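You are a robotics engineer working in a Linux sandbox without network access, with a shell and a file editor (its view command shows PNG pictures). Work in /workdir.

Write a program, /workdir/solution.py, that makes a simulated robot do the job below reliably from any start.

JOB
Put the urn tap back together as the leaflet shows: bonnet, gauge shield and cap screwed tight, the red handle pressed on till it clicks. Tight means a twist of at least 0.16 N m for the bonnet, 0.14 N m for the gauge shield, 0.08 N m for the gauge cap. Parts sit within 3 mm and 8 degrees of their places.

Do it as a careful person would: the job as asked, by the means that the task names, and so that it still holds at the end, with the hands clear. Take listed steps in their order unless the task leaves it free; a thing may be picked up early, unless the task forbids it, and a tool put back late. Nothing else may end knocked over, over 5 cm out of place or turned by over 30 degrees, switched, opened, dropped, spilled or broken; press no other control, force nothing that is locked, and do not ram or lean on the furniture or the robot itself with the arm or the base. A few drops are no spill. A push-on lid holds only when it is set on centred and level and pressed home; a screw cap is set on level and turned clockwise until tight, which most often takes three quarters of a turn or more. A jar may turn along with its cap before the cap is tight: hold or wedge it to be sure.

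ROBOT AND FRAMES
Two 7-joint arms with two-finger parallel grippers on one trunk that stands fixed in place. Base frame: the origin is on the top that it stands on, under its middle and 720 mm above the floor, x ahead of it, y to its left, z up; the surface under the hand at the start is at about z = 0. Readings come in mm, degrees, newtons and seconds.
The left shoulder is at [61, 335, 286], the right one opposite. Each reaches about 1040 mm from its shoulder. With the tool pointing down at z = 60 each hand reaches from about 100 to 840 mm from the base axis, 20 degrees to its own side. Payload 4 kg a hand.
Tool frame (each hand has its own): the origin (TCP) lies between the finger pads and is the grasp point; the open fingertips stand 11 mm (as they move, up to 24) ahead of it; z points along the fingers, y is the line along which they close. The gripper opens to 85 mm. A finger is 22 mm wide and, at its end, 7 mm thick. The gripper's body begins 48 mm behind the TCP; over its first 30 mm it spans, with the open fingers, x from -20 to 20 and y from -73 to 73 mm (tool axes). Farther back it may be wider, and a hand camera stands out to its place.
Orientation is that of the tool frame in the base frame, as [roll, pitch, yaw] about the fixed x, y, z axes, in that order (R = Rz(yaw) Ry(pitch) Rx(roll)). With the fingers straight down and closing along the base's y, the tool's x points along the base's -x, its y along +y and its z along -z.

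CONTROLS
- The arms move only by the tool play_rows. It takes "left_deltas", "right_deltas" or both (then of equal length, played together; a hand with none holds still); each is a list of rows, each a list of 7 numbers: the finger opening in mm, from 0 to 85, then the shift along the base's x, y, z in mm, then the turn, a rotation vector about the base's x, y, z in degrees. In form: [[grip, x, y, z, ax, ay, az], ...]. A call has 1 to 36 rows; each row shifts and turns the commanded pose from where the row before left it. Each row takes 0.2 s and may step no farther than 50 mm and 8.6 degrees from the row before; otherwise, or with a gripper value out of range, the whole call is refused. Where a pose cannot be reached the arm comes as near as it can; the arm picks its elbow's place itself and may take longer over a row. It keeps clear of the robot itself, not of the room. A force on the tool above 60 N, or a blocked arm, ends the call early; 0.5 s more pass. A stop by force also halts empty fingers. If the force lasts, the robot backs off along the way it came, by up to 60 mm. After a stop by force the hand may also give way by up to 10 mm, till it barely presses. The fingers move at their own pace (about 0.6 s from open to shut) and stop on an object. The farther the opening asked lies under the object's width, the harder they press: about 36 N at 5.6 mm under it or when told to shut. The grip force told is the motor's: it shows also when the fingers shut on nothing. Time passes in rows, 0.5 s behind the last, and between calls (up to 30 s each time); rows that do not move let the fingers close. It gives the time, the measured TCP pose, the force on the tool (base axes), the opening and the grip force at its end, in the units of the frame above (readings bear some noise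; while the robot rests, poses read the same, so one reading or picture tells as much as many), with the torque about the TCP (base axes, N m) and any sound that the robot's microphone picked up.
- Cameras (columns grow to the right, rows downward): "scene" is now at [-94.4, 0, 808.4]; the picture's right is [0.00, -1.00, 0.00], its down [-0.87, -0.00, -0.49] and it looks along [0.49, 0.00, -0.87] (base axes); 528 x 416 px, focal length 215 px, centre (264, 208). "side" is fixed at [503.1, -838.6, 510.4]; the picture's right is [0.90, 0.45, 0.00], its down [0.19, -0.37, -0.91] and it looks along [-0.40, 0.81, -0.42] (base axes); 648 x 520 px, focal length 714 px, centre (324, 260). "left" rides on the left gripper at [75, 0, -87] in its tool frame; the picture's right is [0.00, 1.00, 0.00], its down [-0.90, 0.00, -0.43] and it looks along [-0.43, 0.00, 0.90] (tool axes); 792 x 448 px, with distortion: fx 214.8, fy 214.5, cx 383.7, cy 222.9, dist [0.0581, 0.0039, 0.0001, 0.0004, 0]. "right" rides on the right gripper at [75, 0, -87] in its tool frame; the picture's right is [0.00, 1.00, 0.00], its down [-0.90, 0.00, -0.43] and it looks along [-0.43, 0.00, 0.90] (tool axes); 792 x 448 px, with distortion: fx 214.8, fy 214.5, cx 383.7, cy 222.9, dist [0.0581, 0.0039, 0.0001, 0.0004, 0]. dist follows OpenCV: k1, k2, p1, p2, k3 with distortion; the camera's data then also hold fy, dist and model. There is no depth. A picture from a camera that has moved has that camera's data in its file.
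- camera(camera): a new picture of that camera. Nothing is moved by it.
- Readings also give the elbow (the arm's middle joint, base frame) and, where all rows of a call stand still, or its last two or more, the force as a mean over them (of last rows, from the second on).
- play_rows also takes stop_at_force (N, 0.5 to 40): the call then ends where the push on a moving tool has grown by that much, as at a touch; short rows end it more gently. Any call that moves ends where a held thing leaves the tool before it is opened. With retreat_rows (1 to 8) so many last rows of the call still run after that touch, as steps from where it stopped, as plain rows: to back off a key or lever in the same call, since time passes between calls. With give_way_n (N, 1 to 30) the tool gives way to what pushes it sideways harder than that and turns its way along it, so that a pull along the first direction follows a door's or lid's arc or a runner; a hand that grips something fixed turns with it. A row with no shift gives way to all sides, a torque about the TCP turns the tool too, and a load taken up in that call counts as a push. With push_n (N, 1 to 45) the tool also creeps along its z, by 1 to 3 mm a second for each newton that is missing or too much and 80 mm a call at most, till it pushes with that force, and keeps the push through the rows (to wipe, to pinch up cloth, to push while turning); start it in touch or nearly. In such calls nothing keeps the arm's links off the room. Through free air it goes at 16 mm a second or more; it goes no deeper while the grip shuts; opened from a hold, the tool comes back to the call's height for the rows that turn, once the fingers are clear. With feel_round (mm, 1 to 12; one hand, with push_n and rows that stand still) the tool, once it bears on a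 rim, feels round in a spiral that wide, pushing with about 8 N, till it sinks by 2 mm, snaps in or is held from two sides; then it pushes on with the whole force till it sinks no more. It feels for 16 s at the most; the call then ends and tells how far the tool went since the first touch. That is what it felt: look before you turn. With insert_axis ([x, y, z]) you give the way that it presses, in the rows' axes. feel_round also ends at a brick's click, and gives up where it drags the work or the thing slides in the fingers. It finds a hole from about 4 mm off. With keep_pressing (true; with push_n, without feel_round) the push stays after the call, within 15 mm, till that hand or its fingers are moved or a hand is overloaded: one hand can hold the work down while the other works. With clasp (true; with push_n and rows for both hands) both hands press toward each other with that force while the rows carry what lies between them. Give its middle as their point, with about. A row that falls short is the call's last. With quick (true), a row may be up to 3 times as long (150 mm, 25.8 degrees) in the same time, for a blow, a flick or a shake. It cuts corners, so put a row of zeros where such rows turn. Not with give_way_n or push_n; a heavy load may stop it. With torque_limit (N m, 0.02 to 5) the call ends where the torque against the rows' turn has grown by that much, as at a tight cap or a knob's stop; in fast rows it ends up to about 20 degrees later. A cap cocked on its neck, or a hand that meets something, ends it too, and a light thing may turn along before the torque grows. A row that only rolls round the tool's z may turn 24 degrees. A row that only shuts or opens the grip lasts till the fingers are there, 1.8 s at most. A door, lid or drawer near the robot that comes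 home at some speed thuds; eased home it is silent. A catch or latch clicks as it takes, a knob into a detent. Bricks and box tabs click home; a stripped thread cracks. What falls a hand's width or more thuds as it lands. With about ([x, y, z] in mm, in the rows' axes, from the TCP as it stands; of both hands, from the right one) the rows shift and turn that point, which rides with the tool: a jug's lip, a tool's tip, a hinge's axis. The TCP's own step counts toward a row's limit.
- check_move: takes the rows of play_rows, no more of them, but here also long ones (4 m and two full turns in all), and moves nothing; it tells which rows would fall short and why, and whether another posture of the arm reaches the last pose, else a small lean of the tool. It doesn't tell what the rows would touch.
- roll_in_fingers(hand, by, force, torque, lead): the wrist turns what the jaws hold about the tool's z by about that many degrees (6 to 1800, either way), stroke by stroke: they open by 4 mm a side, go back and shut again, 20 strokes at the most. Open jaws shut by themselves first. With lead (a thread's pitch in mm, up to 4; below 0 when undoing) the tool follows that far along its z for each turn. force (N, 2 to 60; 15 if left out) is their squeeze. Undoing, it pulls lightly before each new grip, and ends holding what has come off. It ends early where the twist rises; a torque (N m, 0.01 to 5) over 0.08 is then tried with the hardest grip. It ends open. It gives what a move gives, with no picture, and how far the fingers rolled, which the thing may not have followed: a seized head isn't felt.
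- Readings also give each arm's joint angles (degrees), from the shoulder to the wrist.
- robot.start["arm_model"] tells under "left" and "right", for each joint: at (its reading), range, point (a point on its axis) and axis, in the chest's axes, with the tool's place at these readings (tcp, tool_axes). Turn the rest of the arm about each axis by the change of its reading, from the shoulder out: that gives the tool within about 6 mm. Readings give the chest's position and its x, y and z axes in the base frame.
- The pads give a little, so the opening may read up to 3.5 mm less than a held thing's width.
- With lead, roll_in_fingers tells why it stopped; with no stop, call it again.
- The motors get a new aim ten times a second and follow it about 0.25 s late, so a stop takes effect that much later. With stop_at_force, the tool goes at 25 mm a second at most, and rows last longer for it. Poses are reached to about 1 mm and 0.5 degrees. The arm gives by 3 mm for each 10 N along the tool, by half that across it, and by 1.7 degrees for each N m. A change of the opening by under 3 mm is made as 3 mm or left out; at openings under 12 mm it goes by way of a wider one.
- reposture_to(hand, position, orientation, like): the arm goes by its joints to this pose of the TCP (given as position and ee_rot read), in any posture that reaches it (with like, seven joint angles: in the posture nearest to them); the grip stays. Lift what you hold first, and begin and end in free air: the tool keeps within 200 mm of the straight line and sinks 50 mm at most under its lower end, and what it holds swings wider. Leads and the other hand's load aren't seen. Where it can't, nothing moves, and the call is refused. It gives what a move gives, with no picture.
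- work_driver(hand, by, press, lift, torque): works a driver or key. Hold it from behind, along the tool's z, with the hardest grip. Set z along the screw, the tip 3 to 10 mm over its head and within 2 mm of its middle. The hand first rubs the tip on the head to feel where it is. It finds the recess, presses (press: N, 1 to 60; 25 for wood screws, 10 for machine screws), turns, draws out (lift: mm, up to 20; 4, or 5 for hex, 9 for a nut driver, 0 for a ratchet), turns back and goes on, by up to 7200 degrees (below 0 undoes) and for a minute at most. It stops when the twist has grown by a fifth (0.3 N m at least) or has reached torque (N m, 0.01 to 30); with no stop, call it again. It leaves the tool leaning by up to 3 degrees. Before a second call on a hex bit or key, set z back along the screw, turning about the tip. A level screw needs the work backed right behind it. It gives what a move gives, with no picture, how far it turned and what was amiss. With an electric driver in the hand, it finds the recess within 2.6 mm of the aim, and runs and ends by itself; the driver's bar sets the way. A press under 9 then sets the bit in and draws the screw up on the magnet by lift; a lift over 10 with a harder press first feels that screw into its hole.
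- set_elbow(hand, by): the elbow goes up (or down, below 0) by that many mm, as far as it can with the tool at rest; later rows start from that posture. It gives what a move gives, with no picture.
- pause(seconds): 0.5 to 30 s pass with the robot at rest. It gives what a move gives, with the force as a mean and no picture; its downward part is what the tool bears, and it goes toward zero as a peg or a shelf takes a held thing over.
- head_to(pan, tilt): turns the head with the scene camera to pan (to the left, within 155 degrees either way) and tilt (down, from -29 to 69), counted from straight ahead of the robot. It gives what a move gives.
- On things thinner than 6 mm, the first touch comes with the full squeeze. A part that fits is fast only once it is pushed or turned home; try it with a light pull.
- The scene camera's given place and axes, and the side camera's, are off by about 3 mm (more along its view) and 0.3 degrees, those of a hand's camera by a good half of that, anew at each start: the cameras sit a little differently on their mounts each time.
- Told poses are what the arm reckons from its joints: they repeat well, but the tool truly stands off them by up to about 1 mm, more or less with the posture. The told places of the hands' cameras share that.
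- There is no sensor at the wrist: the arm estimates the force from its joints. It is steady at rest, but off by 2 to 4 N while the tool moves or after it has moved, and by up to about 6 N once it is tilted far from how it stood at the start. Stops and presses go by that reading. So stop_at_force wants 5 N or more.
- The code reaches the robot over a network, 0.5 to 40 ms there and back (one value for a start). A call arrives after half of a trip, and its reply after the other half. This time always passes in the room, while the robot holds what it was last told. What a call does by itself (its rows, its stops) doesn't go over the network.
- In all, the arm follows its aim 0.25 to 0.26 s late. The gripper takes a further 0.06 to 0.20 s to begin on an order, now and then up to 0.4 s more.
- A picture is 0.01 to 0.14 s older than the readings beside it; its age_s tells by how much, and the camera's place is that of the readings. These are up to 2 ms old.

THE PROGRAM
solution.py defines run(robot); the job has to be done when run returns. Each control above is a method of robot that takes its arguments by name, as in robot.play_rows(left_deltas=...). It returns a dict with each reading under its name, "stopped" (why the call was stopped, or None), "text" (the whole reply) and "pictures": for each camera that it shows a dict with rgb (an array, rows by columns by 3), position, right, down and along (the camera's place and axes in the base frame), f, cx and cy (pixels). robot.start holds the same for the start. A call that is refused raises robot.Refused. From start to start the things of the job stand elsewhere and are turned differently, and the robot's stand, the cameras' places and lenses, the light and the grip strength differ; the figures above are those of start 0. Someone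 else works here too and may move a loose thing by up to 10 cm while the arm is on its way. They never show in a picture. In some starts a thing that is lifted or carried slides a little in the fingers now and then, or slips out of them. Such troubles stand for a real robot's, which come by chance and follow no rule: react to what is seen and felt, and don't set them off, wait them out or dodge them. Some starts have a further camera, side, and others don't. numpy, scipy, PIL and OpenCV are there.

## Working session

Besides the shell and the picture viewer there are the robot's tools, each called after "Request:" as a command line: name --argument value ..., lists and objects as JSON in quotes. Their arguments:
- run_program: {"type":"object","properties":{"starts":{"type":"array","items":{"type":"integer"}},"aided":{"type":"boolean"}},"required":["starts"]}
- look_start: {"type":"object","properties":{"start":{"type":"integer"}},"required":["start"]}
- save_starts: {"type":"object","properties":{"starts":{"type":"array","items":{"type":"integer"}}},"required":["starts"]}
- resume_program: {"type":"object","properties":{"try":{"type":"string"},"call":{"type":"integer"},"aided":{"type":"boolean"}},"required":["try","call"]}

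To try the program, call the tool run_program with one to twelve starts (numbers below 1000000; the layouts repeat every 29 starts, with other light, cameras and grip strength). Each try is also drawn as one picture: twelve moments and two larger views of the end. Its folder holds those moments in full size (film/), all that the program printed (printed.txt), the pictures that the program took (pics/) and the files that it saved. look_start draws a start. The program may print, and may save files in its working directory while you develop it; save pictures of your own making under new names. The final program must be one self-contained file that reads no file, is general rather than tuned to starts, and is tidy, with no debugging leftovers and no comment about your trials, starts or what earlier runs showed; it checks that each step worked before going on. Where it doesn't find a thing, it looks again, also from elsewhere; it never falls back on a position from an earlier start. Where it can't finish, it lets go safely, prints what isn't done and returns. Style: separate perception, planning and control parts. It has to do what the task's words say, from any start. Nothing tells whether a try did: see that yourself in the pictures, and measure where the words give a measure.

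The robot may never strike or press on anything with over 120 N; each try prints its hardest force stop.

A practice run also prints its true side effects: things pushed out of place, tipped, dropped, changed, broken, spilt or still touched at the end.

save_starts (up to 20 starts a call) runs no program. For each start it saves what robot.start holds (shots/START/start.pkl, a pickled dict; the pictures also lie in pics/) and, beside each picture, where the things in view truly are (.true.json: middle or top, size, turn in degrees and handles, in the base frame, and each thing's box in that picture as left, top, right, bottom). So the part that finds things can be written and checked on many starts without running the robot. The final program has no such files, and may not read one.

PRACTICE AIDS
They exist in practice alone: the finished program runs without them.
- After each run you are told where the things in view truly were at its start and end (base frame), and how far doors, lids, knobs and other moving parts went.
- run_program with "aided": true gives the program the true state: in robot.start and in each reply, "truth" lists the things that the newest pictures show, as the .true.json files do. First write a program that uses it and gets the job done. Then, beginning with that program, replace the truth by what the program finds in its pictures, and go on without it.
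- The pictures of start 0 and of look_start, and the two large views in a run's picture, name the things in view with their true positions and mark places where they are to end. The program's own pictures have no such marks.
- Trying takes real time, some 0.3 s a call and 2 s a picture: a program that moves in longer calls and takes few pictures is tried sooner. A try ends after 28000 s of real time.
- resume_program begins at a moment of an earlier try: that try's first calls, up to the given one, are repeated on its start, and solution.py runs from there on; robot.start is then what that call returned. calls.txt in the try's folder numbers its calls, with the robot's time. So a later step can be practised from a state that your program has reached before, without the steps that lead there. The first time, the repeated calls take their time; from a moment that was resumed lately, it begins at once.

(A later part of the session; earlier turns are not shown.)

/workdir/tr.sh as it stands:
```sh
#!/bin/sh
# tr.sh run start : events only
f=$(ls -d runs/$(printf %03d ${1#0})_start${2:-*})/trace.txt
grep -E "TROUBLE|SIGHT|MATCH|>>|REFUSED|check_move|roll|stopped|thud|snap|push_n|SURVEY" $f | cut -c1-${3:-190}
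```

```bash
cd /workdir && ls -la runs/043_*/rec.pkl; sh tr.sh 43 20 230 | awk '/=================== shield/{c++} c>=1' | grep -v check_move | head -120
```

```text
495  760.6 >> assemble =================== shield
500  774.0 >> take right cost 8.5 lean 41
501  774.0 E59 SIGHT 0.1s shield [127.5 179.7  14. ] tilt 93 yaw 159 TRUE [126.0, 180.0, 14.0] tilt 93 (n501)
503  775.8 E60 SIGHT 0.4s shield [127.1 179.9  14.3] tilt 93 yaw 159 TRUE [126.0, 180.0, 14.0] tilt 93 (n503)
509  784.9 >> set_down 
510  784.9 E61 SIGHT_LOAD 0.6s shield slid False 0.77 0.77 held [-59.1   0.   66.5] ax [ 45.6  -0.  -34.6] | [ 98.4 186.3  53. ] tilt 93 yaw 159 TRUE [97.0, 187.0, 53.0] tilt 93 (n510)
515  796.3 E62 SIGHT_LOAD 0.6s shield slid False 0.77 0.77 held [-59.1   0.   66.5] ax [ 45.6  -0.  -34.6] | [170.3 129.6  82. ] tilt 0 yaw 99 TRUE [171.0, 129.0, 84.0] tilt 1 (n515)
523  808.0 >> take right cost 0.4 lean 0
524  808.0 E63 SIGHT 0.1s shield [170.4 129.1  47. ] tilt 0 yaw 99 TRUE [171.0, 129.0, 48.0] tilt 0 (n524)
526  810.0 E64 SIGHT 0.2s shield [170.6 128.9  47.7] tilt 0 yaw 99 TRUE [171.0, 129.0, 48.0] tilt 0 (n526)
532  818.6 r play (4, array([ 0.,  0., 45.]))  -> [171.  128.8 148.6] F [1.7 0.6 0.1] w 0.0 34.9 q [38, 54, -73, 94, 53, 74, -46] stopped in row 4 (right hand): the held thing left the tool; the commanded pose is now the  
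532  818.6 !! TROUBLE in take it has slipped out of the fingers
532  818.6 !! TROUBLE in assemble it has slipped out of the fingers
532  818.6 >> recover 
533  819.7 >> inspect 
540  827.6 MATCH score 0.35 col 0.85 off [1.3 4.  5.1] | [265.2 -39.6 134.8] tilt 1 yaw -91 TRUE [172.0, 129.0, 48.0] tilt 0 (n540)
540  827.6 E65 SIGHT_FITTED 0.3s shield False | none
545  833.8 MATCH score 0.27 col 0.73 off [0.8 5.  2.5] | [265.6 -39.8 132.3] tilt 1 yaw -91 TRUE [172.0, 129.0, 48.0] tilt 0 (n545)
545  833.8 E66 SIGHT_FITTED 0.3s shield False | none
545  833.8 >> assemble =================== shield
545  833.8 >> survey 
581  882.5 E67 SURVEY 5.7s tap (array([265.5,  23.6,  -0.2]), np.float64(-90.6)) block [273.2 137.3   0.1]
585  897.3 >> take right cost 13.4 lean 10
586  897.3 E68 SIGHT 0.1s shield [ 323.  -534.    13.9] tilt 93 yaw -91 TRUE [172.0, 129.0, 48.0] tilt 0 (n586)
590  902.7 >> take right cost 14.8 lean 17
591  902.7 E69 SIGHT 0.4s shield [ 323.  -534.1   13.8] tilt 93 yaw -91 TRUE [172.0, 129.0, 48.0] tilt 0 (n591)
593  904.8 E70 SIGHT 1.3s shield [ 391.6 -556.    13.9] tilt 93 yaw -90 TRUE [172.0, 129.0, 48.0] tilt 0 (n593)
597  911.5 >> take right cost 13.7 lean 7
598  911.5 E71 SIGHT 0.4s shield [ 391.4 -567.    14.4] tilt 93 yaw 89 TRUE [172.0, 129.0, 48.0] tilt 0 (n598)
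598  911.5 !! TROUBLE in assemble no hand can get at it
598  911.5 >> recover 
599  914.3 >> inspect 
607  925.4 MATCH score 0.38 col 0.88 off [ 0.2 -3.1 -2.1] | [264.5 -46.8 127.7] tilt 1 yaw -91 TRUE [172.0, 129.0, 48.0] tilt 0 (n607)
607  925.4 E72 SIGHT_FITTED 0.3s shield False | none
612  932.4 MATCH score 0.29 col 0.79 off [ 0.4 -4.1  1.9] | [264.8 -48.3 131.7] tilt 0 yaw -91 TRUE [172.0, 129.0, 48.0] tilt 0 (n612)
612  932.4 E73 SIGHT_FITTED 0.3s shield False | none
612  932.4 >> assemble =================== shield
612  932.4 >> survey 
648  980.5 E74 SURVEY 5.4s tap (array([265.5,  23.6,  -0.2]), np.float64(-90.6)) block [273.4 137.2   0.5]
652  994.5 >> take right cost 10.9 lean 7
653  994.5 E75 SIGHT 0.1s shield [ 389.5 -568.3   13.9] tilt 93 yaw 86 TRUE [172.0, 129.0, 48.0] tilt 0 (n653)
656  998.5 >> take right cost 15.4 lean 21
657  998.5 E76 SIGHT 0.1s shield [ 390.6 -577.    14.2] tilt 93 yaw -91 TRUE [172.0, 129.0, 48.0] tilt 0 (n657)
661 1003.2 >> take right cost 12.5 lean 30
662 1003.2 E77 SIGHT 0.1s shield [ 387.  -587.5   13.8] tilt 93 yaw -91 TRUE [172.0, 129.0, 48.0] tilt 0 (n662)
666 1008.2 >> take right cost 10.7 lean 7
667 1008.2 E78 SIGHT 0.2s shield [ 387.2 -578.2   14. ] tilt 93 yaw -91 TRUE [172.0, 129.0, 48.0] tilt 0 (n667)
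669 1011.2 >> take right cost 10.7 lean 7
670 1011.2 E79 SIGHT 0.4s shield [ 387.2 -578.    14. ] tilt 93 yaw -91 TRUE [172.0, 129.0, 48.0] tilt 0 (n670)
672 1013.3 E80 SIGHT 0.5s shield [ 390.2 -577.5   14.4] tilt 93 yaw -91 TRUE [172.0, 129.0, 48.0] tilt 0 (n672)
678 1022.8 >> set_down 
679 1022.8 E81 SIGHT_LOAD 0.6s shield slid False 0.02 0.06 held [-81.1   0.   13.1] ax [57.2 -0.   3.1] | [ 395.7 -577.9   62.6] tilt 93 yaw -91 TRUE [172.0, 129.0, 48.0] tilt 0 (n679)
684 1031.2 E82 SIGHT_LOAD 0.6s shield slid False 0.01 0.06 held [-81.1   0.   13.1] ax [57.2 -0.   3.1] | [ 319.8 -169.8   48.9] tilt 93 yaw -92 TRUE [172.0, 129.0, 48.0] tilt 0 (n684)
686 1034.4 r play (7, array([  0. ,   0. , -20.3])) {'stop_at_force': 6.0} -> [ 321.  -203.5   38.4] F [ 0.9 -0.1 -1. ] w 19.9 43.3 q [19, 32, -6, 128, 2, 26, -117] stopped in row 6 (right hand): the force on the tool changed by a
692 1048.8 >> take right cost 6.7 lean 50
693 1048.8 E83 SIGHT 0.1s shield [ 322.2 -175.5   14. ] tilt 93 yaw -91 TRUE [172.0, 129.0, 48.0] tilt 0 (n693)
698 1058.1 >> take right cost 7.3 lean 50
699 1058.1 E84 SIGHT 0.4s shield [ 319.7 -166.3   14.2] tilt 93 yaw 89 TRUE [172.0, 129.0, 48.0] tilt 0 (n699)
699 1058.1 !! TROUBLE in assemble it could not be got into a good grip
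699 1058.1 >> recover 
701 1060.9 >> inspect 
708 1070.6 MATCH score 0.37 col 0.79 off [1.2 3.5 0.1] | [265.1 -41.1 129.9] tilt 1 yaw -91 TRUE [172.0, 129.0, 48.0] tilt 0 (n708)
708 1070.6 E85 SIGHT_FITTED 0.3s shield False | none
713 1076.8 MATCH score 0.29 col 0.73 off [-2.5  3.6  8.2] | [262.6 -41.2 138. ] tilt 1 yaw -91 TRUE [172.0, 129.0, 48.0] tilt 0 (n713)
713 1076.8 E86 SIGHT_FITTED 0.3s shield False | none
713 1076.8 >> assemble =================== shield
713 1076.8 >> survey 
748 1120.8 E87 SURVEY 6.2s tap (array([265.5,  23.6,  -0.2]), np.float64(-90.6)) block [273.2 137.3   0.2]
752 1139.3 >> take right cost 0.4 lean 0
753 1139.3 E88 SIGHT 0.1s shield [171.7 128.9  47.1] tilt 0 yaw 0 TRUE [172.0, 129.0, 48.0] tilt 0 (n753)
755 1141.4 E89 SIGHT 0.2s shield [171.7 128.8  47.5] tilt 0 yaw 0 TRUE [172.0, 129.0, 48.0] tilt 0 (n755)
760 1148.9 !! TROUBLE in take it has slipped out of the fingers
760 1148.9 !! TROUBLE in assemble it has slipped out of the fingers
760 1148.9 >> recover 
761 1149.8 >> inspect 
768 1158.3 MATCH score 0.38 col 0.84 off [1.  1.9 1.5] | [265.  -41.8 131.3] tilt 1 yaw -91 TRUE [172.0, 129.0, 48.0] tilt 0 (n768)
768 1158.3 E90 SIGHT_FITTED 0.3s shield False | none
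773 1164.6 MATCH score 0.25 col 0.74 off [0.3 5.  2.6] | [265.1 -39.7 132.4] tilt 0 yaw -91 TRUE [172.0, 129.0, 48.0] tilt 0 (n773)
773 1164.6 E91 SIGHT_FITTED 0.3s shield False | none
773 1164.6 >> assemble =================== shield
773 1164.6 >> survey 
808 1208.9 E92 SURVEY 6.0s tap (array([265.5,  23.6,  -0.2]), np.float64(-90.6)) block [273.5 137.7   0.4]
812 1227.4 >> take right cost 0.4 lean 0
813 1227.4 E93 SIGHT 0.1s shield [172.5 128.4  47.1] tilt 0 yaw 0 TRUE [172.0, 129.0, 48.0] tilt 0 (n813)
816 1229.5 >> take right cost 0.4 lean 0
817 1229.5 E94 SIGHT 0.2s shield [172.4 128.4  45.9] tilt 0 yaw 0 TRUE [172.0, 129.0, 48.0] tilt 0 (n817)
819 1231.6 E95 SIGHT 0.2s shield [172.1 128.4  47.1] tilt 0 yaw 0 TRUE [172.0, 129.0, 48.0] tilt 0 (n819)
824 1239.0 !! TROUBLE in take it has slipped out of the fingers
824 1239.0 !! TROUBLE in assemble it has slipped out of the fingers
824 1239.0 >> recover 
825 1239.9 >> inspect 
832 1248.6 MATCH score 0.39 col 0.85 off [1.3 3.9 2.1] | [265.3 -40.8 131.9] tilt 1 yaw -91 TRUE [173.0, 128.0, 48.0] tilt 0 (n832)
832 1248.6 E96 SIGHT_FITTED 0.3s shield False | none
837 1254.8 MATCH score 0.23 col 0.73 off [1.7 4.9 2.6] | [266.4 -39.9 132.4] tilt 1 yaw -91 TRUE [173.0, 128.0, 48.0] tilt 0 (n837)
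837 1254.8 E97 SIGHT_FITTED 0.3s shield False | none
837 1254.8 >> assemble =================== shield
837 1254.8 >> survey 
872 1299.3 E98 SURVEY 6.0s tap (array([265.5,  23.6,  -0.2]), np.float64(-90.6)) block [273.4 137.7   0.6]
876 1317.8 >> take right cost 0.4 lean 0
877 1317.8 E99 SIGHT 0.1s shield [172.7 128.1  47.2] tilt 0 yaw 0 TRUE [173.0, 128.0, 48.0] tilt 0 (n877)
879 1319.9 E100 SIGHT 0.2s shield [172.6 128.1  47.2] tilt 0 yaw 0 TRUE [173.0, 128.0, 48.0] tilt 0 (n879)
889 1335.1 >> lower 
890 1335.1 E101 SIGHT_LOAD 0.6s shield slid False 0.69 0.68 held [-0.1 -0.  99.8] ax [  0.2   0.  -57.3] | [ 226.4 -109.   250.3] tilt 0 yaw -16 TRUE [226.0, -109.0, 251.0] tilt 0 (n890)
892 1337.7 E102 SIGHT_LOAD 0.7s shield slid False 0.70 0.69 held [-0.1 -0.  99.8] ax [  0.2   0.  -57.3] | [265.  -44.2 249.4] tilt 0 yaw -16 TRUE [265.0, -44.0, 250.0] tilt 0 (n892)
892 1337.7 E103 SIGHT_TARGET 0.3s meets [264.4 -44.2 164.7] rests [264.4 -44.3  87.7] tap [265.   23.6  -0.4]
918 1363.8 E104 SIGHT_LOAD 0.6s shield slid False 0.71 0.71 held [-0.1 -0.  99.8] ax [  0.2   0.  -57.3] | [264.6 -44.1 135.3] tilt 0 yaw -16 TRUE [265.0, -44.0, 136.0] tilt 0 (n918)
919 1397.1 r roll  {'by': 400, 'force': 30, 'torque': 0.3, 'lead': 2} -> [264.6 -43.7 184.6] F [ 1.5  0.7 -0.3] w 35.3 0.0 q [33, 17, -27, 114, 10, 51, -46]   400.0
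920 1429.9 r roll  {'by': 400, 'force': 30, 'torque': 0.3, 'lead': 2} -> [264.5 -43.8 182.2] F [ 0.3  1.8 -0.6] w 35.3 0.0 q [44, 16, -13, 115, 5, 50, -81]   400.0
921 1467.0 r roll  {'by': 400, 'force': 30, 'torque': 0.3, 'lead': 2} -> [264.6 -44.2 181.1] F [ 1.7 -0.2  1.2] w 35.3 0.1 q [32, 17, -27, 115, 10, 50, -8] the twist at the wrist rose to the torque asked for  270.0
922 1478.4 r roll  {'by': 400, 'force': 30, 'torque': 0.3, 'lead': 2} -> [264.8 -44.  181. ] F [-1.   2.4 -1.3] w 35.3 0.0 q [33, 17, -27, 115, 10, 50, -9] the twist at the wrist rose to the torque asked for  1.0
923 1479.7 >> inspect 
929 1484.7 MATCH score 0.82 col 0.97 off [ 0.9  0.6 -0.6] | [264.9 -43.9 129.1] tilt 0 yaw -91 TRUE [265.0, -44.0, 130.0] tilt 0 (n929)
929 1484.7 E105 SIGHT_FITTED 0.3s shield True | [264.2 -44.2 129.6] tilt 0 yaw -91 TRUE [265.0, -44.0, 130.0] tilt 0 (n929)
929 1484.7 >> assemble =================== cap
937 1507.0 >> take left cost 0.5 lean 0
938 1507.0 E106 SIGHT 0.3s cap [ 103.3 -126.3    6.6] tilt 0 yaw -0 TRUE [103.0, -127.0, 8.0] tilt 0 (n938)
940 1509.3 E107 SIGHT 1.0s cap [ 58.8 -82.8   7.6] tilt 0 yaw -0 TRUE [59.0, -83.0, 8.0] tilt 0 (n940)
943 1516.0 >> take left cost 5.4 lean 19
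944 1516.0 E108 SIGHT 0.8s cap [ 58.6 -83.    7.9] tilt 0 yaw 0 TRUE [59.0, -83.0, 8.0] tilt 0 (n944)
946 1518.6 E109 SIGHT 1.0s cap [ 58.4 -83.    7.7] tilt 0 yaw 0 TRUE [59.0, -83.0, 8.0] tilt 0 (n946)ls: cannot access 'runs/043_*/rec.pkl': No such file or directory
```

```bash
cd /workdir && cat src/g_find.py
```

```text
def tilt_of(pose):
    """0 for an upright thing, 90 for one that lies, 180 for one upside down."""
    return 90 * round(angle_between(pose.axis, Z) / 90)


def yaw_of(pose):
    return bearing(pose.axis if tilt_of(pose) == 90 else pose.R[:, 0])


def postures(kind):
    """The ways in which a thing can rest on the table: its tilt, its turn end for end, and whether it is on edge."""
    if kind is TAP or kind is BLOCK:
        return [(0, 0, False)] + [(0, 180, False)] * (kind is BLOCK)
    return ([(0, 0, False), (90, 0, False)] + [(90, 180, False), (180, 0, False)] * (not kind.two_ended)
            + [(90, 0, True), (90, 180, True)] * (not kind.round))


def silhouette_colour(kind, pose, views):
    """How well a thing in this pose would have its colour in the pictures."""
    shares = []
    for view in views:
        mask = view.draw(np.zeros_like(view.covered), kind.shape.placed(pose)) > view.covered
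        if mask.any():
            shares.append(likeness(view, kind.colour)[mask].mean() / 255)
    return np.mean(shares) if shares else 0.0


def footprint_peaks(kind, tilt, views, favour, count=4):
    """Places and yaws where a patch of a thing's colour, as large as its footprint, has bare table round it."""
    def mean_over(mask, values):
        return cv2.filter2D(values, -1, np.float32(mask / mask.sum()), borderType=cv2.BORDER_CONSTANT)

    corners = kind.resting(tilt).apply(kind.shape.corners)
    level = min(kind.level, 0.7 * corners[:, 2].max())
    patch, bare = colour_map(views, kind.colour, level), bare_map(views, 0.6 * level)
    outline = cv2.convexHull(np.float32(corners[:, :2]))[:, 0]
    reach = int(np.hypot(*outline.T).max() / CELL) + 8
    responses, yaws = [], [0] if kind.round and tilt != 90 else np.arange(0, 360 if kind is TAP else 180, 10)
    for yaw in yaws:
        inside = np.zeros((2 * reach + 1,) * 2, np.uint8)
        cells = outline @ turn(Z, yaw)[:2, :2].T / CELL + reach
        cv2.fillConvexPoly(inside, np.int32(cells[:, ::-1] * 8), 1, shift=3)
        near, far = (cv2.dilate(inside, np.ones((n, n))) for n in (7, 13))
        contrast = mean_over(inside, patch) - mean_over(near - inside, patch)
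        responses.append(contrast * (0.1 + mean_over(far - near, bare) ** 2))
    response, which, peaks = favour * np.max(responses, 0), np.argmax(responses, 0), []
    least = max(0.04, 0.3 * response.max())
    while len(peaks) < count and response.max() > least:
        cell = np.unravel_index(response.argmax(), response.shape)
        peaks.append((GROUND[cell], yaws[which[cell]], response[cell]))
        response[level_distance(GROUND, GROUND[cell]) < min(reach * CELL, 60)] = 0
    return peaks


def nearest_views(views, points, count=3):
    """The nearest views that show a fair share of some points."""
    seeing = [view for view in views if view.shows(points).mean() > 0.4]
    return sorted(seeing, key=lambda view: np.linalg.norm(view.pose.p - points.mean(0)))[:count]


def settle(kind, guess, views, reach, turns):
    """Fit a thing that rests on the table, from a guess that may be off by reach and turned by up to turns."""
    middle = guess.apply(kind.middle)
    views = nearest_views(views, guess.apply(kind.shape.corners))
    if not views:
        return Match(guess)
    if kind.round and tilt_of(guess) != 90:
        turns = 0.0
    pixel = np.linalg.norm(views[0].pose.p - middle) / views[0].focal[0]
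    guesses = [guess.turned(turn(Z, yaw), middle) for yaw in np.linspace(-turns, turns, 2 * int(0.8 * turns ** 0.5) + 1)]
    guess = shift_search(kind.shape, guesses, views, level_shifts(reach, max(pixel, reach / 10)))
    match = fit(kind.shape, guess, views, (3, 3, 0.5, 0, 0, min(turns, 5)), kind.middle, reaches=(2, 1.5, 1.2, 1.2))
    match.colour = silhouette_colour(kind, match.pose, views)
    return match


def candidates(kind, views, favour):
    """Matches for a thing anywhere on the table; favour is a map of how likely each place is."""
    matches, peaks = [], {}
    for tilt, flip, on_edge in postures(kind):
        if tilt not in peaks:
            peaks[tilt] = footprint_peaks(kind, tilt, views, favour)
        for place, yaw, response in peaks[tilt]:
            guess = kind.resting(tilt, place, yaw + flip, on_edge)
            matches.append(settle(kind, guess, views, 8, 8 if kind.long else 30))
            matches[-1].footprint = response * (0.7 if tilt and not kind.long else 1)
    return [match for match in matches if match.convincing]


def close_match(kind, believed, views):
    """The best match near a believed pose, in whichever posture the thing may have been mistaken for that."""
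    lies, matches = tilt_of(believed) == 90, []
    for tilt, flip, on_edge in postures(kind):
        if (tilt == 90) == lies or not kind.long:
            guess = kind.resting(tilt, believed.apply(kind.middle), yaw_of(believed) + flip, on_edge)
            matches.append(settle(kind, guess, views, 10, (8 if lies else 30) if kind.long else 90))
            matches[-1].score += 0.03 * (angle_between(guess.axis, believed.axis) < 6)
    return max(matches, key=lambda match: match.score * (match.colour + 0.1) ** 0.5)


ROOM_CELL, ROOM_MOST = 2 * CELL, 60.0


def clutter_heights(views, occupied):
    """A map of how high unknown things may stand.

    Navy plates are stands with a post on them; large pale things are leaflets, which slope up and away.
    """
    def patches(colour, least, size):
        mask = ndimage.binary_closing(occupied & (colour_map(views, colour, 0) > least), np.ones((5, 5)))
        return ndimage.binary_opening(ndimage.binary_fill_holes(mask), np.ones((size, size)))

    occupied = ndimage.binary_opening(ndimage.binary_fill_holes(occupied), np.ones((4, 4)))
    leaflets = ndimage.binary_dilation(patches("white", 0.3, 36), iterations=8) & occupied
    slopes = np.minimum(1.8 * CELL * np.cumsum(leaflets, 0), 270) * leaflets
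    return np.max([45 * occupied, 180 * patches("navy", 0.15, 24), slopes], axis=0)


def distance_grid(heights):
    """For each cell of the room, its distance from what a map of heights shows; exact up to 20 cells."""
    level = np.dstack([cv2.distanceTransform(np.uint8(z >= heights), cv2.DIST_L2, cv2.DIST_MASK_PRECISE)
                       for z in np.arange(0, 375, ROOM_CELL)]).clip(0, 99)
    grid = level.copy()
    for up in range(1, 21):
        np.minimum(grid[..., up:], np.hypot(level[..., :-up], up), out=grid[..., up:])
    return (grid - 1) * ROOM_CELL


class Scene:
    """What is believed to stand where."""

    def __init__(self, feet):
        self.fixed = [(MAST, at())] + [(ARM_FOOT, Pose(foot)) for foot in feet]
        self.tap = self.block = None
        self.free = self.clutter = None  # a map of the free mat, and a grid of distances from unknown things
        self.loose, self.fitted = {}, {}  # poses of the parts that are not yet in the tap, and of those that are
        self.ruled_out = []  # parts, each with a place where a close look showed something else

    def assembly(self, but=None):
        """Shapes and poses of the tap and of what is in it."""
        parts = [(PARTS[name].shape, pose) for name, pose in self.fitted.items() if name != but]
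        return [(TAP.shape, self.tap)] + parts if self.tap else []

    def things(self, but=None):
        """Shapes and poses of all that is known."""
        parts = [(PARTS[name].shape, pose) for name, pose in self.loose.items() if name != but]
        return self.fixed + self.assembly(but) + parts + [(BLOCK.shape, self.block)] * bool(self.block)

    def apart(self, views, but=None):
        """The views, less what the known things stand in front of."""
        hulls = [hull for shape, pose in self.things(but) for hull in shape.placed(pose)]
        return [view.cover(hulls) for view in views]

    def in_tap(self, shape, pose, but=None):
        """A shape less the edges that the tap and its parts hide when it has this pose."""
        for other, place in self.assembly(but):
            if other is not shape:
                shape = shape.behind(other, pose.inverse() @ place)
        return shape

    def from_clutter(self, points):
        """How far points are from the nearest unknown thing."""
        cells = np.moveaxis((points - GROUND[0, 0]) / ROOM_CELL, -1, 0)
        return ndimage.map_coordinates(self.clutter, cells, order=1, mode="nearest")

    def room(self, points, but=None):
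        """How far points are from the nearest thing, up to ROOM_MOST."""
        room = np.minimum(self.from_clutter(points), ROOM_MOST)
        for shape, pose in self.things(but):
            corners = pose.apply(shape.corners)
            near = ((points > corners.min(0) - ROOM_MOST) & (points < corners.max(0) + ROOM_MOST)).all(-1)
            if near.any():
                room[near] = np.minimum(room[near], shape.distance(pose.local(points[near])))
        return room

    def survey(self, views):
        """Find anew, in pictures of the whole table, all that is loose on it."""
        self.loose, self.block = {}, None
        self.tap = self.tap or self.search(TAP, views, 250 * X)
        if not self.tap:
            return
        self.block = self.search(BLOCK, views, self.tap.p)
        if "tube" not in self.fitted and (pose := self.tube_in_block(views)):
            self.loose["tube"] = pose
        for name in PARTS:
            if name not in self.fitted and name not in self.loose:
                self.find(name, views, self.tap.p)
        views = self.apart(views)
        bare = bare_map(views, 0) * (colour_map(views, "white", 0) < 0.8)
        self.free = (bare == 1) & (colour_map(views, "mat", 0) > 0.2)
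        self.clutter = distance_grid(ndimage.maximum_filter(clutter_heights(views, bare == 0), 2)[::2, ::2])

    def search(self, kind, views, near):
        """The likeliest pose of a thing on the table, or None."""
        def merit(match):
            place = match.pose.apply(kind.middle)
            doubts = sum(other is kind and level_distance(place, there) < 20 for other, there in self.ruled_out)
            return match.score * match.colour * match.footprint * 0.3 ** doubts

        matches = candidates(kind, self.apart(views), 1 / (1 + (level_distance(GROUND, near) / 520) ** 4))
        return max(matches, key=merit).pose if matches else None

    def find(self, name, views, near):
        """Search the pictures for a part."""
        pose = name == "tube" and self.tube_in_block(views) or self.search(PARTS[name], views, near)
        if pose:
            self.loose[name] = pose

    def tube_in_block(self, views):
        """The tube's pose if it stands in the draining block, else None."""
        if not self.block:
            return None
        guess = self.block @ TUBE_IN_BLOCK
        shape = PARTS["tube"].shape.only(lambda points, eye: points[:, 2] > 40)
        match = fit(shape, guess, nearest_views(views, guess.apply([[0, 0, 90]])), (0.6, 0.6, 0.3, 0.5, 0.5, 0), reaches=(2, 1.5, 1.2))
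        return match.pose if match.score > 0.08 else None

    def sight(self, name, views):
        """Correct a loose part's pose from close pictures; forget it if the last of them does not show it.

        If it has moved, the older pictures are taken out of the list.
        """
        kind, believed, newest = PARTS[name], self.loose.pop(name), views[-1:]
        if name == "tube" and self.block and level_distance(believed.p, self.block.p) < 30 and not tilt_of(believed):
            block, self.block = self.block, None
            match = settle(BLOCK, block, self.apart(newest), 6, 4)
            if match.convincing:
                self.block = fit(BLOCK.shape, match.pose, self.apart(views), (2, 2, 1, 0, 0, 2)).pose
            else:
                self.block = self.search(BLOCK, newest, block.p)
            self.find(name, views, believed.p)
        elif not nearest_views(self.apart(newest), believed.apply(kind.shape.corners)):
            self.loose[name] = believed
        elif (match := close_match(kind, believed, self.apart(newest))).convincing:
            if level_distance(match.pose.apply(kind.middle), believed.apply(kind.middle)) > 4.5:
                del views[:-1]
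            if len(views) > 1:
                pose = close_match(kind, believed, self.apart(views)).pose
                spread = (2, 2, 1, 0, 0, 3 * (tilt_of(pose) == 90 or not kind.round))
                match = fit(kind.shape, pose, self.apart(views[-2:]), spread, kind.middle)
            self.loose[name] = match.pose
        else:
            del views[:-1]
            self.rule_out(name, believed)
            self.find(name, newest, believed.p)

    def rule_out(self, name, pose):
        """Note that what was taken for a part did not turn out to be it."""
        self.ruled_out.append((PARTS[name], pose.apply(PARTS[name].middle)))

    def match_in_tap(self, name, guess, views):
        """The pose of a part on its way into the tap, which may sit higher than guessed; None if it is not seen."""
        kind, shape = PARTS[name], self.in_tap(PARTS[name].shape, guess, name)
        shifts = np.vstack([level_shifts(min(3 + z / 2, 7), 1) + z * Z for z in range(-2, 18)])
        match = fit(shape, shift_search(shape, [guess], views, shifts), views, (1, 1, 1.5, 2, 2, 4 * (not kind.round)),
                    kind.middle, reaches=(2, 1.5, 1.2))
        match.colour = silhouette_colour(kind, match.pose, views)
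        self.dbg = match
        faint = kind.colour in ("metal", "glass")
        seen = match.score > (0.45 if kind.long else 0.3) and match.colour > 0.12 if faint else match.convincing
        return match.pose if seen else None

    def sight_fitted(self, step, views):
        """Note where a part is that may be in the tap; tells whether it sits in its place. The last view looks straight down."""
        name, home = step.part, self.tap @ at(step.x, 0, step.home)
        self.loose.pop(name, None)
        if step.sunk:
            face = home.apply(ring_samples(PARTS[name].width / 2 - 2, PARTS[name].height, 1)[0])
            lit, shaded = (sampled(views[-1], colour, face)[0].mean() > 0.6 for colour in (PARTS[name].colour, "rust"))
            pose = self.match_in_tap(name, home.at_height(step.rests - 4), views) if lit else home if shaded else None
        else:
            pose = self.match_in_tap(name, home, views)
        if pose and pose.p[2] < home.p[2] + step.slack and level_distance(pose.p, home.p) < 6:
            self.fitted[name] = home
        elif pose:
            self.loose[name] = pose
        return name in self.fitted

    def sight_target(self, step, views):
        """Where a part's underside has to be as it first meets something, and where as it comes to rest."""
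        shape = self.in_tap(TAP.shape, self.tap)
        guess = shift_search(shape, [Pose(self.tap.p * LEVEL, turn(Z, yaw_of(self.tap)))], views, level_shifts(4, 0.8))
        self.tap = tap = fit(shape, guess, views, (2, 2, 1.5, 0.15, 0.15, 1), [step.x, 0, 60], reaches=(2, 1.5, 1.2)).pose
        rim = shape.only(lambda points, eye: (level_distance(points, step.x * X) < 16) & (points[:, 2] > 50))
        tap = fit(rim, tap, views, (0.7, 0.7, 0.3, 0, 0, 0), reaches=(1.5, 1.2)).pose
        meets, rests = tap.apply([[step.x, 0, step.meets], [step.x, 0, step.rests]])
        if step.over and PARTS[step.over].colour != "glass":
            kind, guess = PARTS[step.over], tap @ at(step.x, 0, step_of(step.over).home)
            top = self.in_tap(kind.shape, guess, step.over).only(lambda points, eye: points[:, 2] > kind.height - 12)
            guess = shift_search(top, [guess], views, level_shifts(1.5 + kind.height / 12, 0.5))
            place = fit(top, guess, views, (1, 1, 0.4, 0, 0, 0), reaches=(1.5, 1.2, 1.2)).pose.p
            meets = place * LEVEL + meets[2] * Z
        return meets, rests if step.centred else meets * LEVEL + rests[2] * Z

    def sight_load(self, load, view, tool, opening):
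        """Correct the pose of a part in the fingers if a picture clearly shows it elsewhere; tells whether it does."""
        held, kind, view = load.pose, load.kind, view.seen_from(tool)
        shape = self.in_tap(kind.shape, tool @ held).finer()
        if kind.soft:
            shape = shape.only(lambda points, eye: abs(held.apply(points)[:, 1]) < 0.3 * opening)
        pads, axes = fingertips(opening) * Z, np.column_stack([np.cross(Y, held.axis), Y, held.axis])

        def best(guesses, shifts, slack):
            if not kind.round:
                guesses = [guess.turned(turn(guess.axis, angle)) for guess in guesses for angle in range(-16, 17, 8)]
            guess = shift_search(shape, guesses, [view], shifts)
            return fit(shape, guess, [view], (0.4, 0.3, slack, 0.3, 1.5 * slack, 4 * (not kind.round)), guess.local(pads), axes,
                       reaches=(2, 1.5, 1.2))

        there = best([held], np.zeros((1, 3)), 0.5)
        moved = best([held.turned(turn(Y, angle), pads) for angle in (range(-12, 13, 3) if kind.long else [0])],
                     np.outer(np.arange(-16, 16.1, 0.5), -tool.R[2]), 1.0)
        self.dbg = there, moved
        slid = moved.score > there.score + 0.2 and moved.evidence > 1.5 * there.evidence and moved.score > 0.5
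        if slid:
            load.pose = moved.pose
        return slid
```

View /workdir/runs/043_start20/film.png

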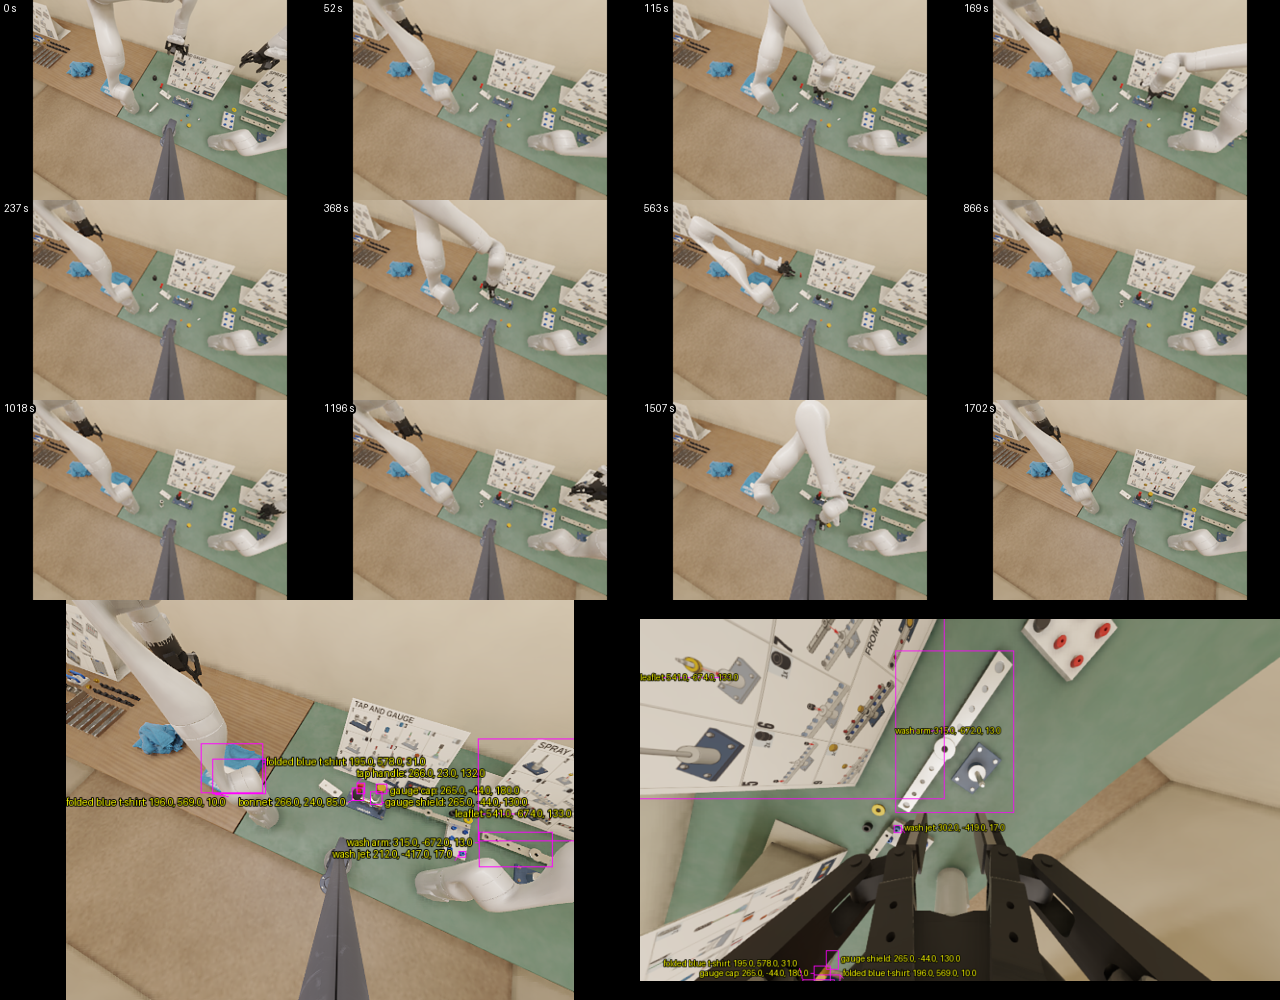

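```bash
cd /workdir && f=runs/043_start20/trace.txt; for r in "526 533" "755 761" "819 825" "879 886"; do set -- $r; awk -v a=$1 -v b=$2 '$1>=a && $1<=b' $f | cut -c1-200; echo; done; for s in 18 23 19 22; do echo == $s; grep -B7 -A3 "TROUBLE in [a-z_]* it has slipped" runs/043_start$s/trace.txt | grep -v "TROUBLE in assemble" | cut -c1-200; done
```

```text
526  810.0 PIC 80 right
526  810.0 E64 SIGHT 0.2s shield [170.6 128.9  47.7] tilt 0 yaw 99 TRUE [171.0, 129.0, 48.0] tilt 0 (n526)
527  811.0 r play (1, array([ 0.2, -0.2,  0.7]))  -> [170.8 128.8 144.7] F [ 2.   0.6 -0.3] w 35.5 0.0 q [38, 54, -72, 94, 54, 74, -46]   
528  814.5 r play (15, array([  0.,   0., -45.])) {'stop_at_force': 6.0} -> [170.8 128.6  99.2] F [ 0.6  0.  -0.6] w 35.5 0.0 q [39, 58, -69, 97, 58, 69, -49]   
529  815.4 r play (1, array([0., 0., 0.]))  -> [170.8 128.5  99.1] F [ 0.7 -0.2 -0.5] w 24.0 42.8 q [40, 58, -69, 97, 58, 69, -49]   
530  816.7 r play (4, array([0., 0., 0.]))  -> [170.8 128.5  99.1] F [ 0.6 -0.3 -0.4] w 24.0 42.7 q [40, 58, -69, 97, 58, 69, -49]   
531  817.4 r play (1, array([0., 0., 4.]))  -> [171.5 129.1 103.4] F [ 0.   0.9 -1.2] w 24.0 42.9 q [39, 57, -70, 96, 57, 69, -48]   
532  818.6 r play (4, array([ 0.,  0., 45.]))  -> [171.  128.8 148.6] F [1.7 0.6 0.1] w 0.0 34.9 q [38, 54, -73, 94, 53, 74, -46] stopped in row 4 (right hand): the held thing left the tool; the comma
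532  818.6 !! TROUBLE in take it has slipped out of the fingers
532  818.6 !! TROUBLE in assemble it has slipped out of the fingers
532  818.6 >> recover 
533  819.7 r play (1, array([0., 0., 0.]))  -> [171.  128.8 148.5] F [1.6 0.7 0.1] w 36.0 0.0 q [38, 54, -73, 94, 53, 74, -46]   
533  819.7 >> inspect 

755 1141.4 PIC 132 right
755 1141.4 E89 SIGHT 0.2s shield [171.7 128.8  47.5] tilt 0 yaw 0 TRUE [172.0, 129.0, 48.0] tilt 0 (n755)
756 1142.3 r play (1, array([ 0. , -0.1,  0.4]))  -> [171.9 128.8 144.5] F [-0.1  0.3 -1. ] w 37.7 0.0 q [50, 39, -42, 94, 30, 58, -27]   
757 1145.8 r play (15, array([  0.,   0., -45.])) {'stop_at_force': 6.0} -> [172.5 128.5  99.8] F [0.5 1.6 0.6] w 37.7 0.1 q [52, 42, -39, 97, 33, 52, -30]   
758 1146.9 r play (1, array([0., 0., 0.]))  -> [172.5 128.5  99.7] F [0.6 1.6 0.8] w 23.5 43.2 q [52, 42, -39, 97, 33, 52, -30]   
759 1148.2 r play (4, array([0., 0., 0.]))  -> [172.5 128.5  99.7] F [0.6 1.5 0.8] w 23.5 42.9 q [52, 42, -39, 97, 33, 52, -30]   
760 1148.9 r play (1, array([0., 0., 4.]))  -> [172.4 128.  103.6] F [ 1.4  1.6 -1. ] w 23.5 0.0 q [52, 42, -40, 97, 33, 53, -29]   
760 1148.9 !! TROUBLE in take it has slipped out of the fingers
760 1148.9 !! TROUBLE in assemble it has slipped out of the fingers
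760 1148.9 >> recover 
761 1149.8 r play (1, array([0., 0., 0.]))  -> [172.  129.  103.8] F [ 0.9  1.7 -0.7] w 36.0 0.0 q [52, 42, -40, 97, 32, 53, -29]   
761 1149.8 >> inspect 

819 1231.6 PIC 147 right
819 1231.6 E95 SIGHT 0.2s shield [172.1 128.4  47.1] tilt 0 yaw 0 TRUE [172.0, 129.0, 48.0] tilt 0 (n819)
820 1232.6 r play (1, array([-0.3,  0. ,  1.1]))  -> [172.7 128.1 144.2] F [-0.2  1.9  1.3] w 37.9 0.0 q [50, 39, -43, 94, 30, 58, -28]   
821 1236.1 r play (15, array([  0.,   0., -45.])) {'stop_at_force': 6.0} -> [172.3 128.3  99. ] F [1.1 0.3 0. ] w 37.7 0.1 q [52, 43, -40, 97, 34, 52, -30]   
822 1237.0 r play (1, array([0., 0., 0.]))  -> [172.4 128.3  99.1] F [1.1 0.3 0.2] w 23.3 43.0 q [52, 43, -40, 97, 34, 52, -30]   
823 1238.3 r play (4, array([0., 0., 0.]))  -> [172.3 128.3  99.1] F [1.2 0.3 0.2] w 23.3 43.1 q [52, 43, -40, 97, 34, 52, -30]   
824 1239.0 r play (1, array([0., 0., 4.]))  -> [172.2 127.7 103.2] F [ 0.8  0.4 -0.1] w 23.3 0.1 q [51, 42, -40, 97, 33, 53, -30]   
824 1239.0 !! TROUBLE in take it has slipped out of the fingers
824 1239.0 !! TROUBLE in assemble it has slipped out of the fingers
824 1239.0 >> recover 
825 1239.9 r play (1, array([0., 0., 0.]))  -> [172.2 127.7 103.3] F [ 0.6  0.4 -0.1] w 36.0 0.0 q [51, 42, -40, 97, 33, 53, -30]   
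825 1239.9 >> inspect 

879 1319.9 PIC 161 right
879 1319.9 E100 SIGHT 0.2s shield [172.6 128.1  47.2] tilt 0 yaw 0 TRUE [173.0, 128.0, 48.0] tilt 0 (n879)
880 1320.8 r play (1, array([-0.1,  0. ,  0. ]))  -> [172.7 128.1 144.2] F [1.3 1.3 0.4] w 37.2 0.1 q [49, 40, -44, 95, 31, 59, -28]   
881 1324.5 r play (16, array([  0.,   0., -45.])) {'stop_at_force': 6.0} -> [172.7 127.8  98.9] F [0.1 2.9 1.3] w 37.2 0.2 q [51, 43, -41, 98, 34, 53, -31]   
882 1325.7 r play (1, array([0., 0., 0.]))  -> [172.8 127.8  99. ] F [0.3 2.9 1.5] w 23.3 42.6 q [51, 43, -41, 98, 34, 53, -31]   
883 1327.0 r play (4, array([0., 0., 0.]))  -> [172.8 127.8  99. ] F [0.3 2.9 1.6] w 23.3 42.9 q [51, 43, -41, 98, 34, 53, -31]   
884 1327.7 r play (1, array([0., 0., 4.]))  -> [173.1 127.8 103.1] F [0.4 1.3 0.4] w 23.3 43.0 q [51, 43, -41, 97, 34, 53, -30]   
885 1329.0 r play (4, array([ 0.,  0., 45.]))  -> [173.4 128.1 148.5] F [ 1.   2.1 -0.8] w 23.3 42.9 q [49, 39, -44, 94, 30, 59, -28]   

== 18
401  616.5 l play (1, array([ 0. , -0.1, -0.9]))  -> [ 187.4 -194.5   72.3] F [0.1 1.5 1.9] w 25.2 0.0 q [58, 50, -33, 84, 31, 55, -24]   
402  620.0 l play (15, array([  0.,   0., -45.])) {'stop_at_force': 6.0} -> [ 188.  -194.6   27. ] F [-0.5  1.5  2.7] w 25.2 0.1 q [59, 54, -31, 85, 33, 50, -26]   
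403  621.1 l play (1, array([0., 0., 0.]))  -> [ 187.9 -194.4   26.8] F [-0.4  1.5  2.7] w 12.4 13.4 q [59, 54, -31, 85, 33, 50, -26]   
404  622.4 l play (4, array([0., 0., 0.]))  -> [ 188.  -194.4   26.8] F [-0.3  1.5  2.6] w 12.4 13.5 q [59, 54, -31, 85, 33, 50, -26]   
405  623.1 l play (1, array([0., 0., 4.]))  -> [ 188.  -194.8   31.6] F [-0.2  1.5  1.9] w 12.4 13.0 q [59, 53, -31, 85, 32, 50, -26]   
406  624.4 l play (4, array([ 0.,  0., 45.]))  -> [ 187.9 -194.9   76.5] F [ 0.2 -0.6  1.4] w 12.4 13.5 q [58, 50, -34, 84, 31, 56, -25]   
408  626.3 l play (9, array([ 16.8,  17.8, 100. ]))  -> [ 187.7 -195.   146.3] F [0.6 0.6 2. ] w 8.0 0.0 q [57, 45, -36, 80, 27, 64, -22] stopped in row 6 (left hand): the held thing left the tool; th
408  626.3 >> recover 
409  627.2 l play (1, array([0., 0., 0.]))  -> [ 187.6 -195.   146.3] F [0.5 0.6 2.1] w 26.0 0.0 q [57, 45, -36, 80, 27, 64, -22]   
409  627.2 >> inspect 
--
559  834.6 r play (1, array([0., 0., 4.]))  -> [243.2 295.6  32.1] F [ 1.3 -1.3 -1.5] w 24.0 36.3 q [30, 85, -75, 66, 44, 56, 64]   
560  835.9 r play (4, array([ 23.1, -17.3,  34.4]))  -> [266.7 278.2  65.9] F [-0.4  1.3 -2.7] w 24.0 35.9 q [27, 83, -78, 66, 43, 60, 64]   
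560  835.9 >> set_down 
561  835.9 PIC 87 right
561  835.9 E71 SIGHT_LOAD 0.6s shield slid False 0.57 0.48 held [59.6  0.  64.5] ax [-45.6  -0.  -34.6] | [235.2 301.5  52.4] tilt 93 yaw -37 TRUE [234.0, 302.0, 52.0] tilt 92 (n561)
562  838.7 r set_  {'by': 94.97584324663347} -> [266.5 278.5  66.4] F [ 1.   1.3 -0.2] w 24.0 35.8 q [33, 70, -49, 67, 6, 52, 86]   
564  840.8 r play (7, array([  0.,   0., 100.]))  -> [266.4 278.  152.6] F [ 0.  -0.8 -1.1] w 0.0 28.2 q [33, 62, -49, 64, 3, 59, 82] stopped in row 7 (right hand): the held thing left the tool; the c
564  840.8 !! TROUBLE in set_down it has slipped out of the fingers
564  840.8 >> recover 
565  841.9 r play (1, array([0., 0., 0.]))  -> [266.5 278.1 152.6] F [-0.3 -1.2 -0.6] w 36.0 0.1 q [33, 62, -49, 64, 3, 59, 82]   
565  841.9 >> inspect 
== 23
570  875.4 PIC 85 right
570  875.4 E78 SIGHT 0.2s shield [169.2 129.3  47.7] tilt 0 yaw -38 TRUE [169.0, 129.0, 48.0] tilt 0 (n570)
571  876.4 r play (1, array([-0.2,  0.1,  0.5]))  -> [169.2 128.6 145.2] F [-2.1  0.5  1.1] w 37.6 0.1 q [51, 38, -40, 94, 28, 59, -26]   
572  879.9 r play (15, array([  0.,   0., -45.])) {'stop_at_force': 6.0} -> [168.9 128.6  99.4] F [-1.2  1.1 -0.2] w 37.6 0.1 q [52, 42, -38, 97, 32, 53, -29]   
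573  881.0 r play (1, array([0., 0., 0.]))  -> [168.9 128.6  99.4] F [-2.1  1.6  0.6] w 23.2 32.7 q [52, 42, -38, 97, 32, 52, -29]   
574  882.3 r play (4, array([0., 0., 0.]))  -> [168.9 128.6  99.4] F [-2.1  1.6  0.5] w 23.2 32.9 q [52, 42, -38, 97, 32, 52, -29]   
575  883.0 r play (1, array([0., 0., 4.]))  -> [169.1 129.2 103.9] F [-1.1  2.   1.3] w 23.2 0.0 q [52, 42, -39, 97, 32, 52, -29]   
575  883.0 !! TROUBLE in take it has slipped out of the fingers
575  883.0 >> recover 
576  884.2 r play (1, array([0., 0., 0.]))  -> [169.  129.2 103.8] F [-1.1  2.1  1.4] w 36.0 0.0 q [52, 42, -39, 97, 32, 52, -29]   
576  884.2 >> inspect 
== 19
651  815.3 E57 SIGHT 0.1s tube [291.6 117.6  54.2] tilt 0 yaw -91 TRUE [292.0, 118.0, 54.0] tilt 0 (n651)
652  816.1 r play (1, array([0.1, 0. , 0.1]))  -> [291.6 117.3 149.6] F [ 1.2 -0.6  1.5] w 28.0 0.0 q [41, 40, -36, 88, 26, 61, -24]   
653  819.9 r play (16, array([ -0.1,   0. , -45. ])) {'stop_at_force': 6.0} -> [291.8 117.4 104.4] F [ 0.1 -0.4  2. ] w 28.0 0.2 q [42, 44, -34, 90, 28, 54, -26]   
654  821.0 r play (1, array([0., 0., 0.]))  -> [291.9 117.3 104.2] F [ 0.1 -0.3  2.1] w 14.0 20.3 q [42, 44, -34, 90, 28, 54, -26]   
655  822.3 r play (4, array([0., 0., 0.]))  -> [291.9 117.2 104.2] F [ 0.1 -0.3  2.1] w 14.0 19.9 q [42, 44, -34, 90, 28, 54, -26]   
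656  823.7 r play (4, array([ 0.,  0., 20.]))  -> [290.8 117.1 124.5] F [ 0.  -1.2 -0.4] w 14.0 20.1 q [42, 42, -35, 89, 27, 57, -25]   
657  824.7 r play (4, array([ 0.1,  0. , 45. ]))  -> [291.3 117.4 169.5] F [ 0.9 -0.7 -0.8] w 9.6 0.0 q [41, 39, -36, 86, 24, 64, -23] stopped in row 4 (right hand): the held thing left the tool; the 
657  824.7 !! TROUBLE in take it has slipped out of the fingers
657  824.7 >> recover 
658  825.6 r play (1, array([0., 0., 0.]))  -> [291.3 117.4 169.4] F [ 0.5  0.3 -1.5] w 26.4 0.0 q [41, 39, -36, 86, 24, 64, -23]   
658  825.6 >> inspect 
== 22
179  261.9 l play (1, array([0. , 0. , 0.7]))  -> [ 240.6 -172.8   74.9] F [0.6 0.  0.4] w 28.9 0.1 q [60, 46, -17, 85, 16, 51, -23]   
180  265.4 l play (15, array([  0.,   0., -45.])) {'stop_at_force': 6.0} -> [ 240.4 -172.6   29.3] F [-0.6  1.3  1.9] w 28.9 0.0 q [61, 50, -16, 87, 17, 46, -24]   
181  266.4 l play (1, array([0., 0., 0.]))  -> [ 240.5 -172.5   29.2] F [-0.5  1.4  2.1] w 14.9 23.7 q [61, 50, -16, 87, 17, 46, -24]   
182  267.7 l play (4, array([0., 0., 0.]))  -> [ 240.5 -172.5   29.3] F [-0.6  1.3  1.9] w 14.9 24.2 q [61, 50, -16, 87, 17, 46, -24]   
183  268.4 l play (1, array([0., 0., 4.]))  -> [ 240.4 -172.7   33.6] F [ 0.3  2.9 -0.7] w 14.9 24.1 q [61, 50, -16, 87, 17, 46, -24]   
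184  269.7 l play (4, array([ 0.,  0., 45.]))  -> [ 239.8 -173.    78.7] F [ 1.6 -0.2 -0.1] w 14.9 24.0 q [60, 46, -17, 85, 16, 52, -22]   
186  272.1 l play (7, array([  0.,   0., 100.]))  -> [ 240.  -172.6  178.8] F [-0.1  2.  -1.5] w 8.4 0.1 q [59, 38, -19, 79, 13, 65, -20] stopped in row 7 (left hand): the held thing left the tool; th
186  272.1 >> recover 
187  273.0 l play (1, array([0., 0., 0.]))  -> [ 240.  -172.7  178.9] F [-0.1  2.  -1.6] w 26.5 0.1 q [59, 38, -19, 79, 13, 65, -20]   
187  273.0 >> inspect 
```

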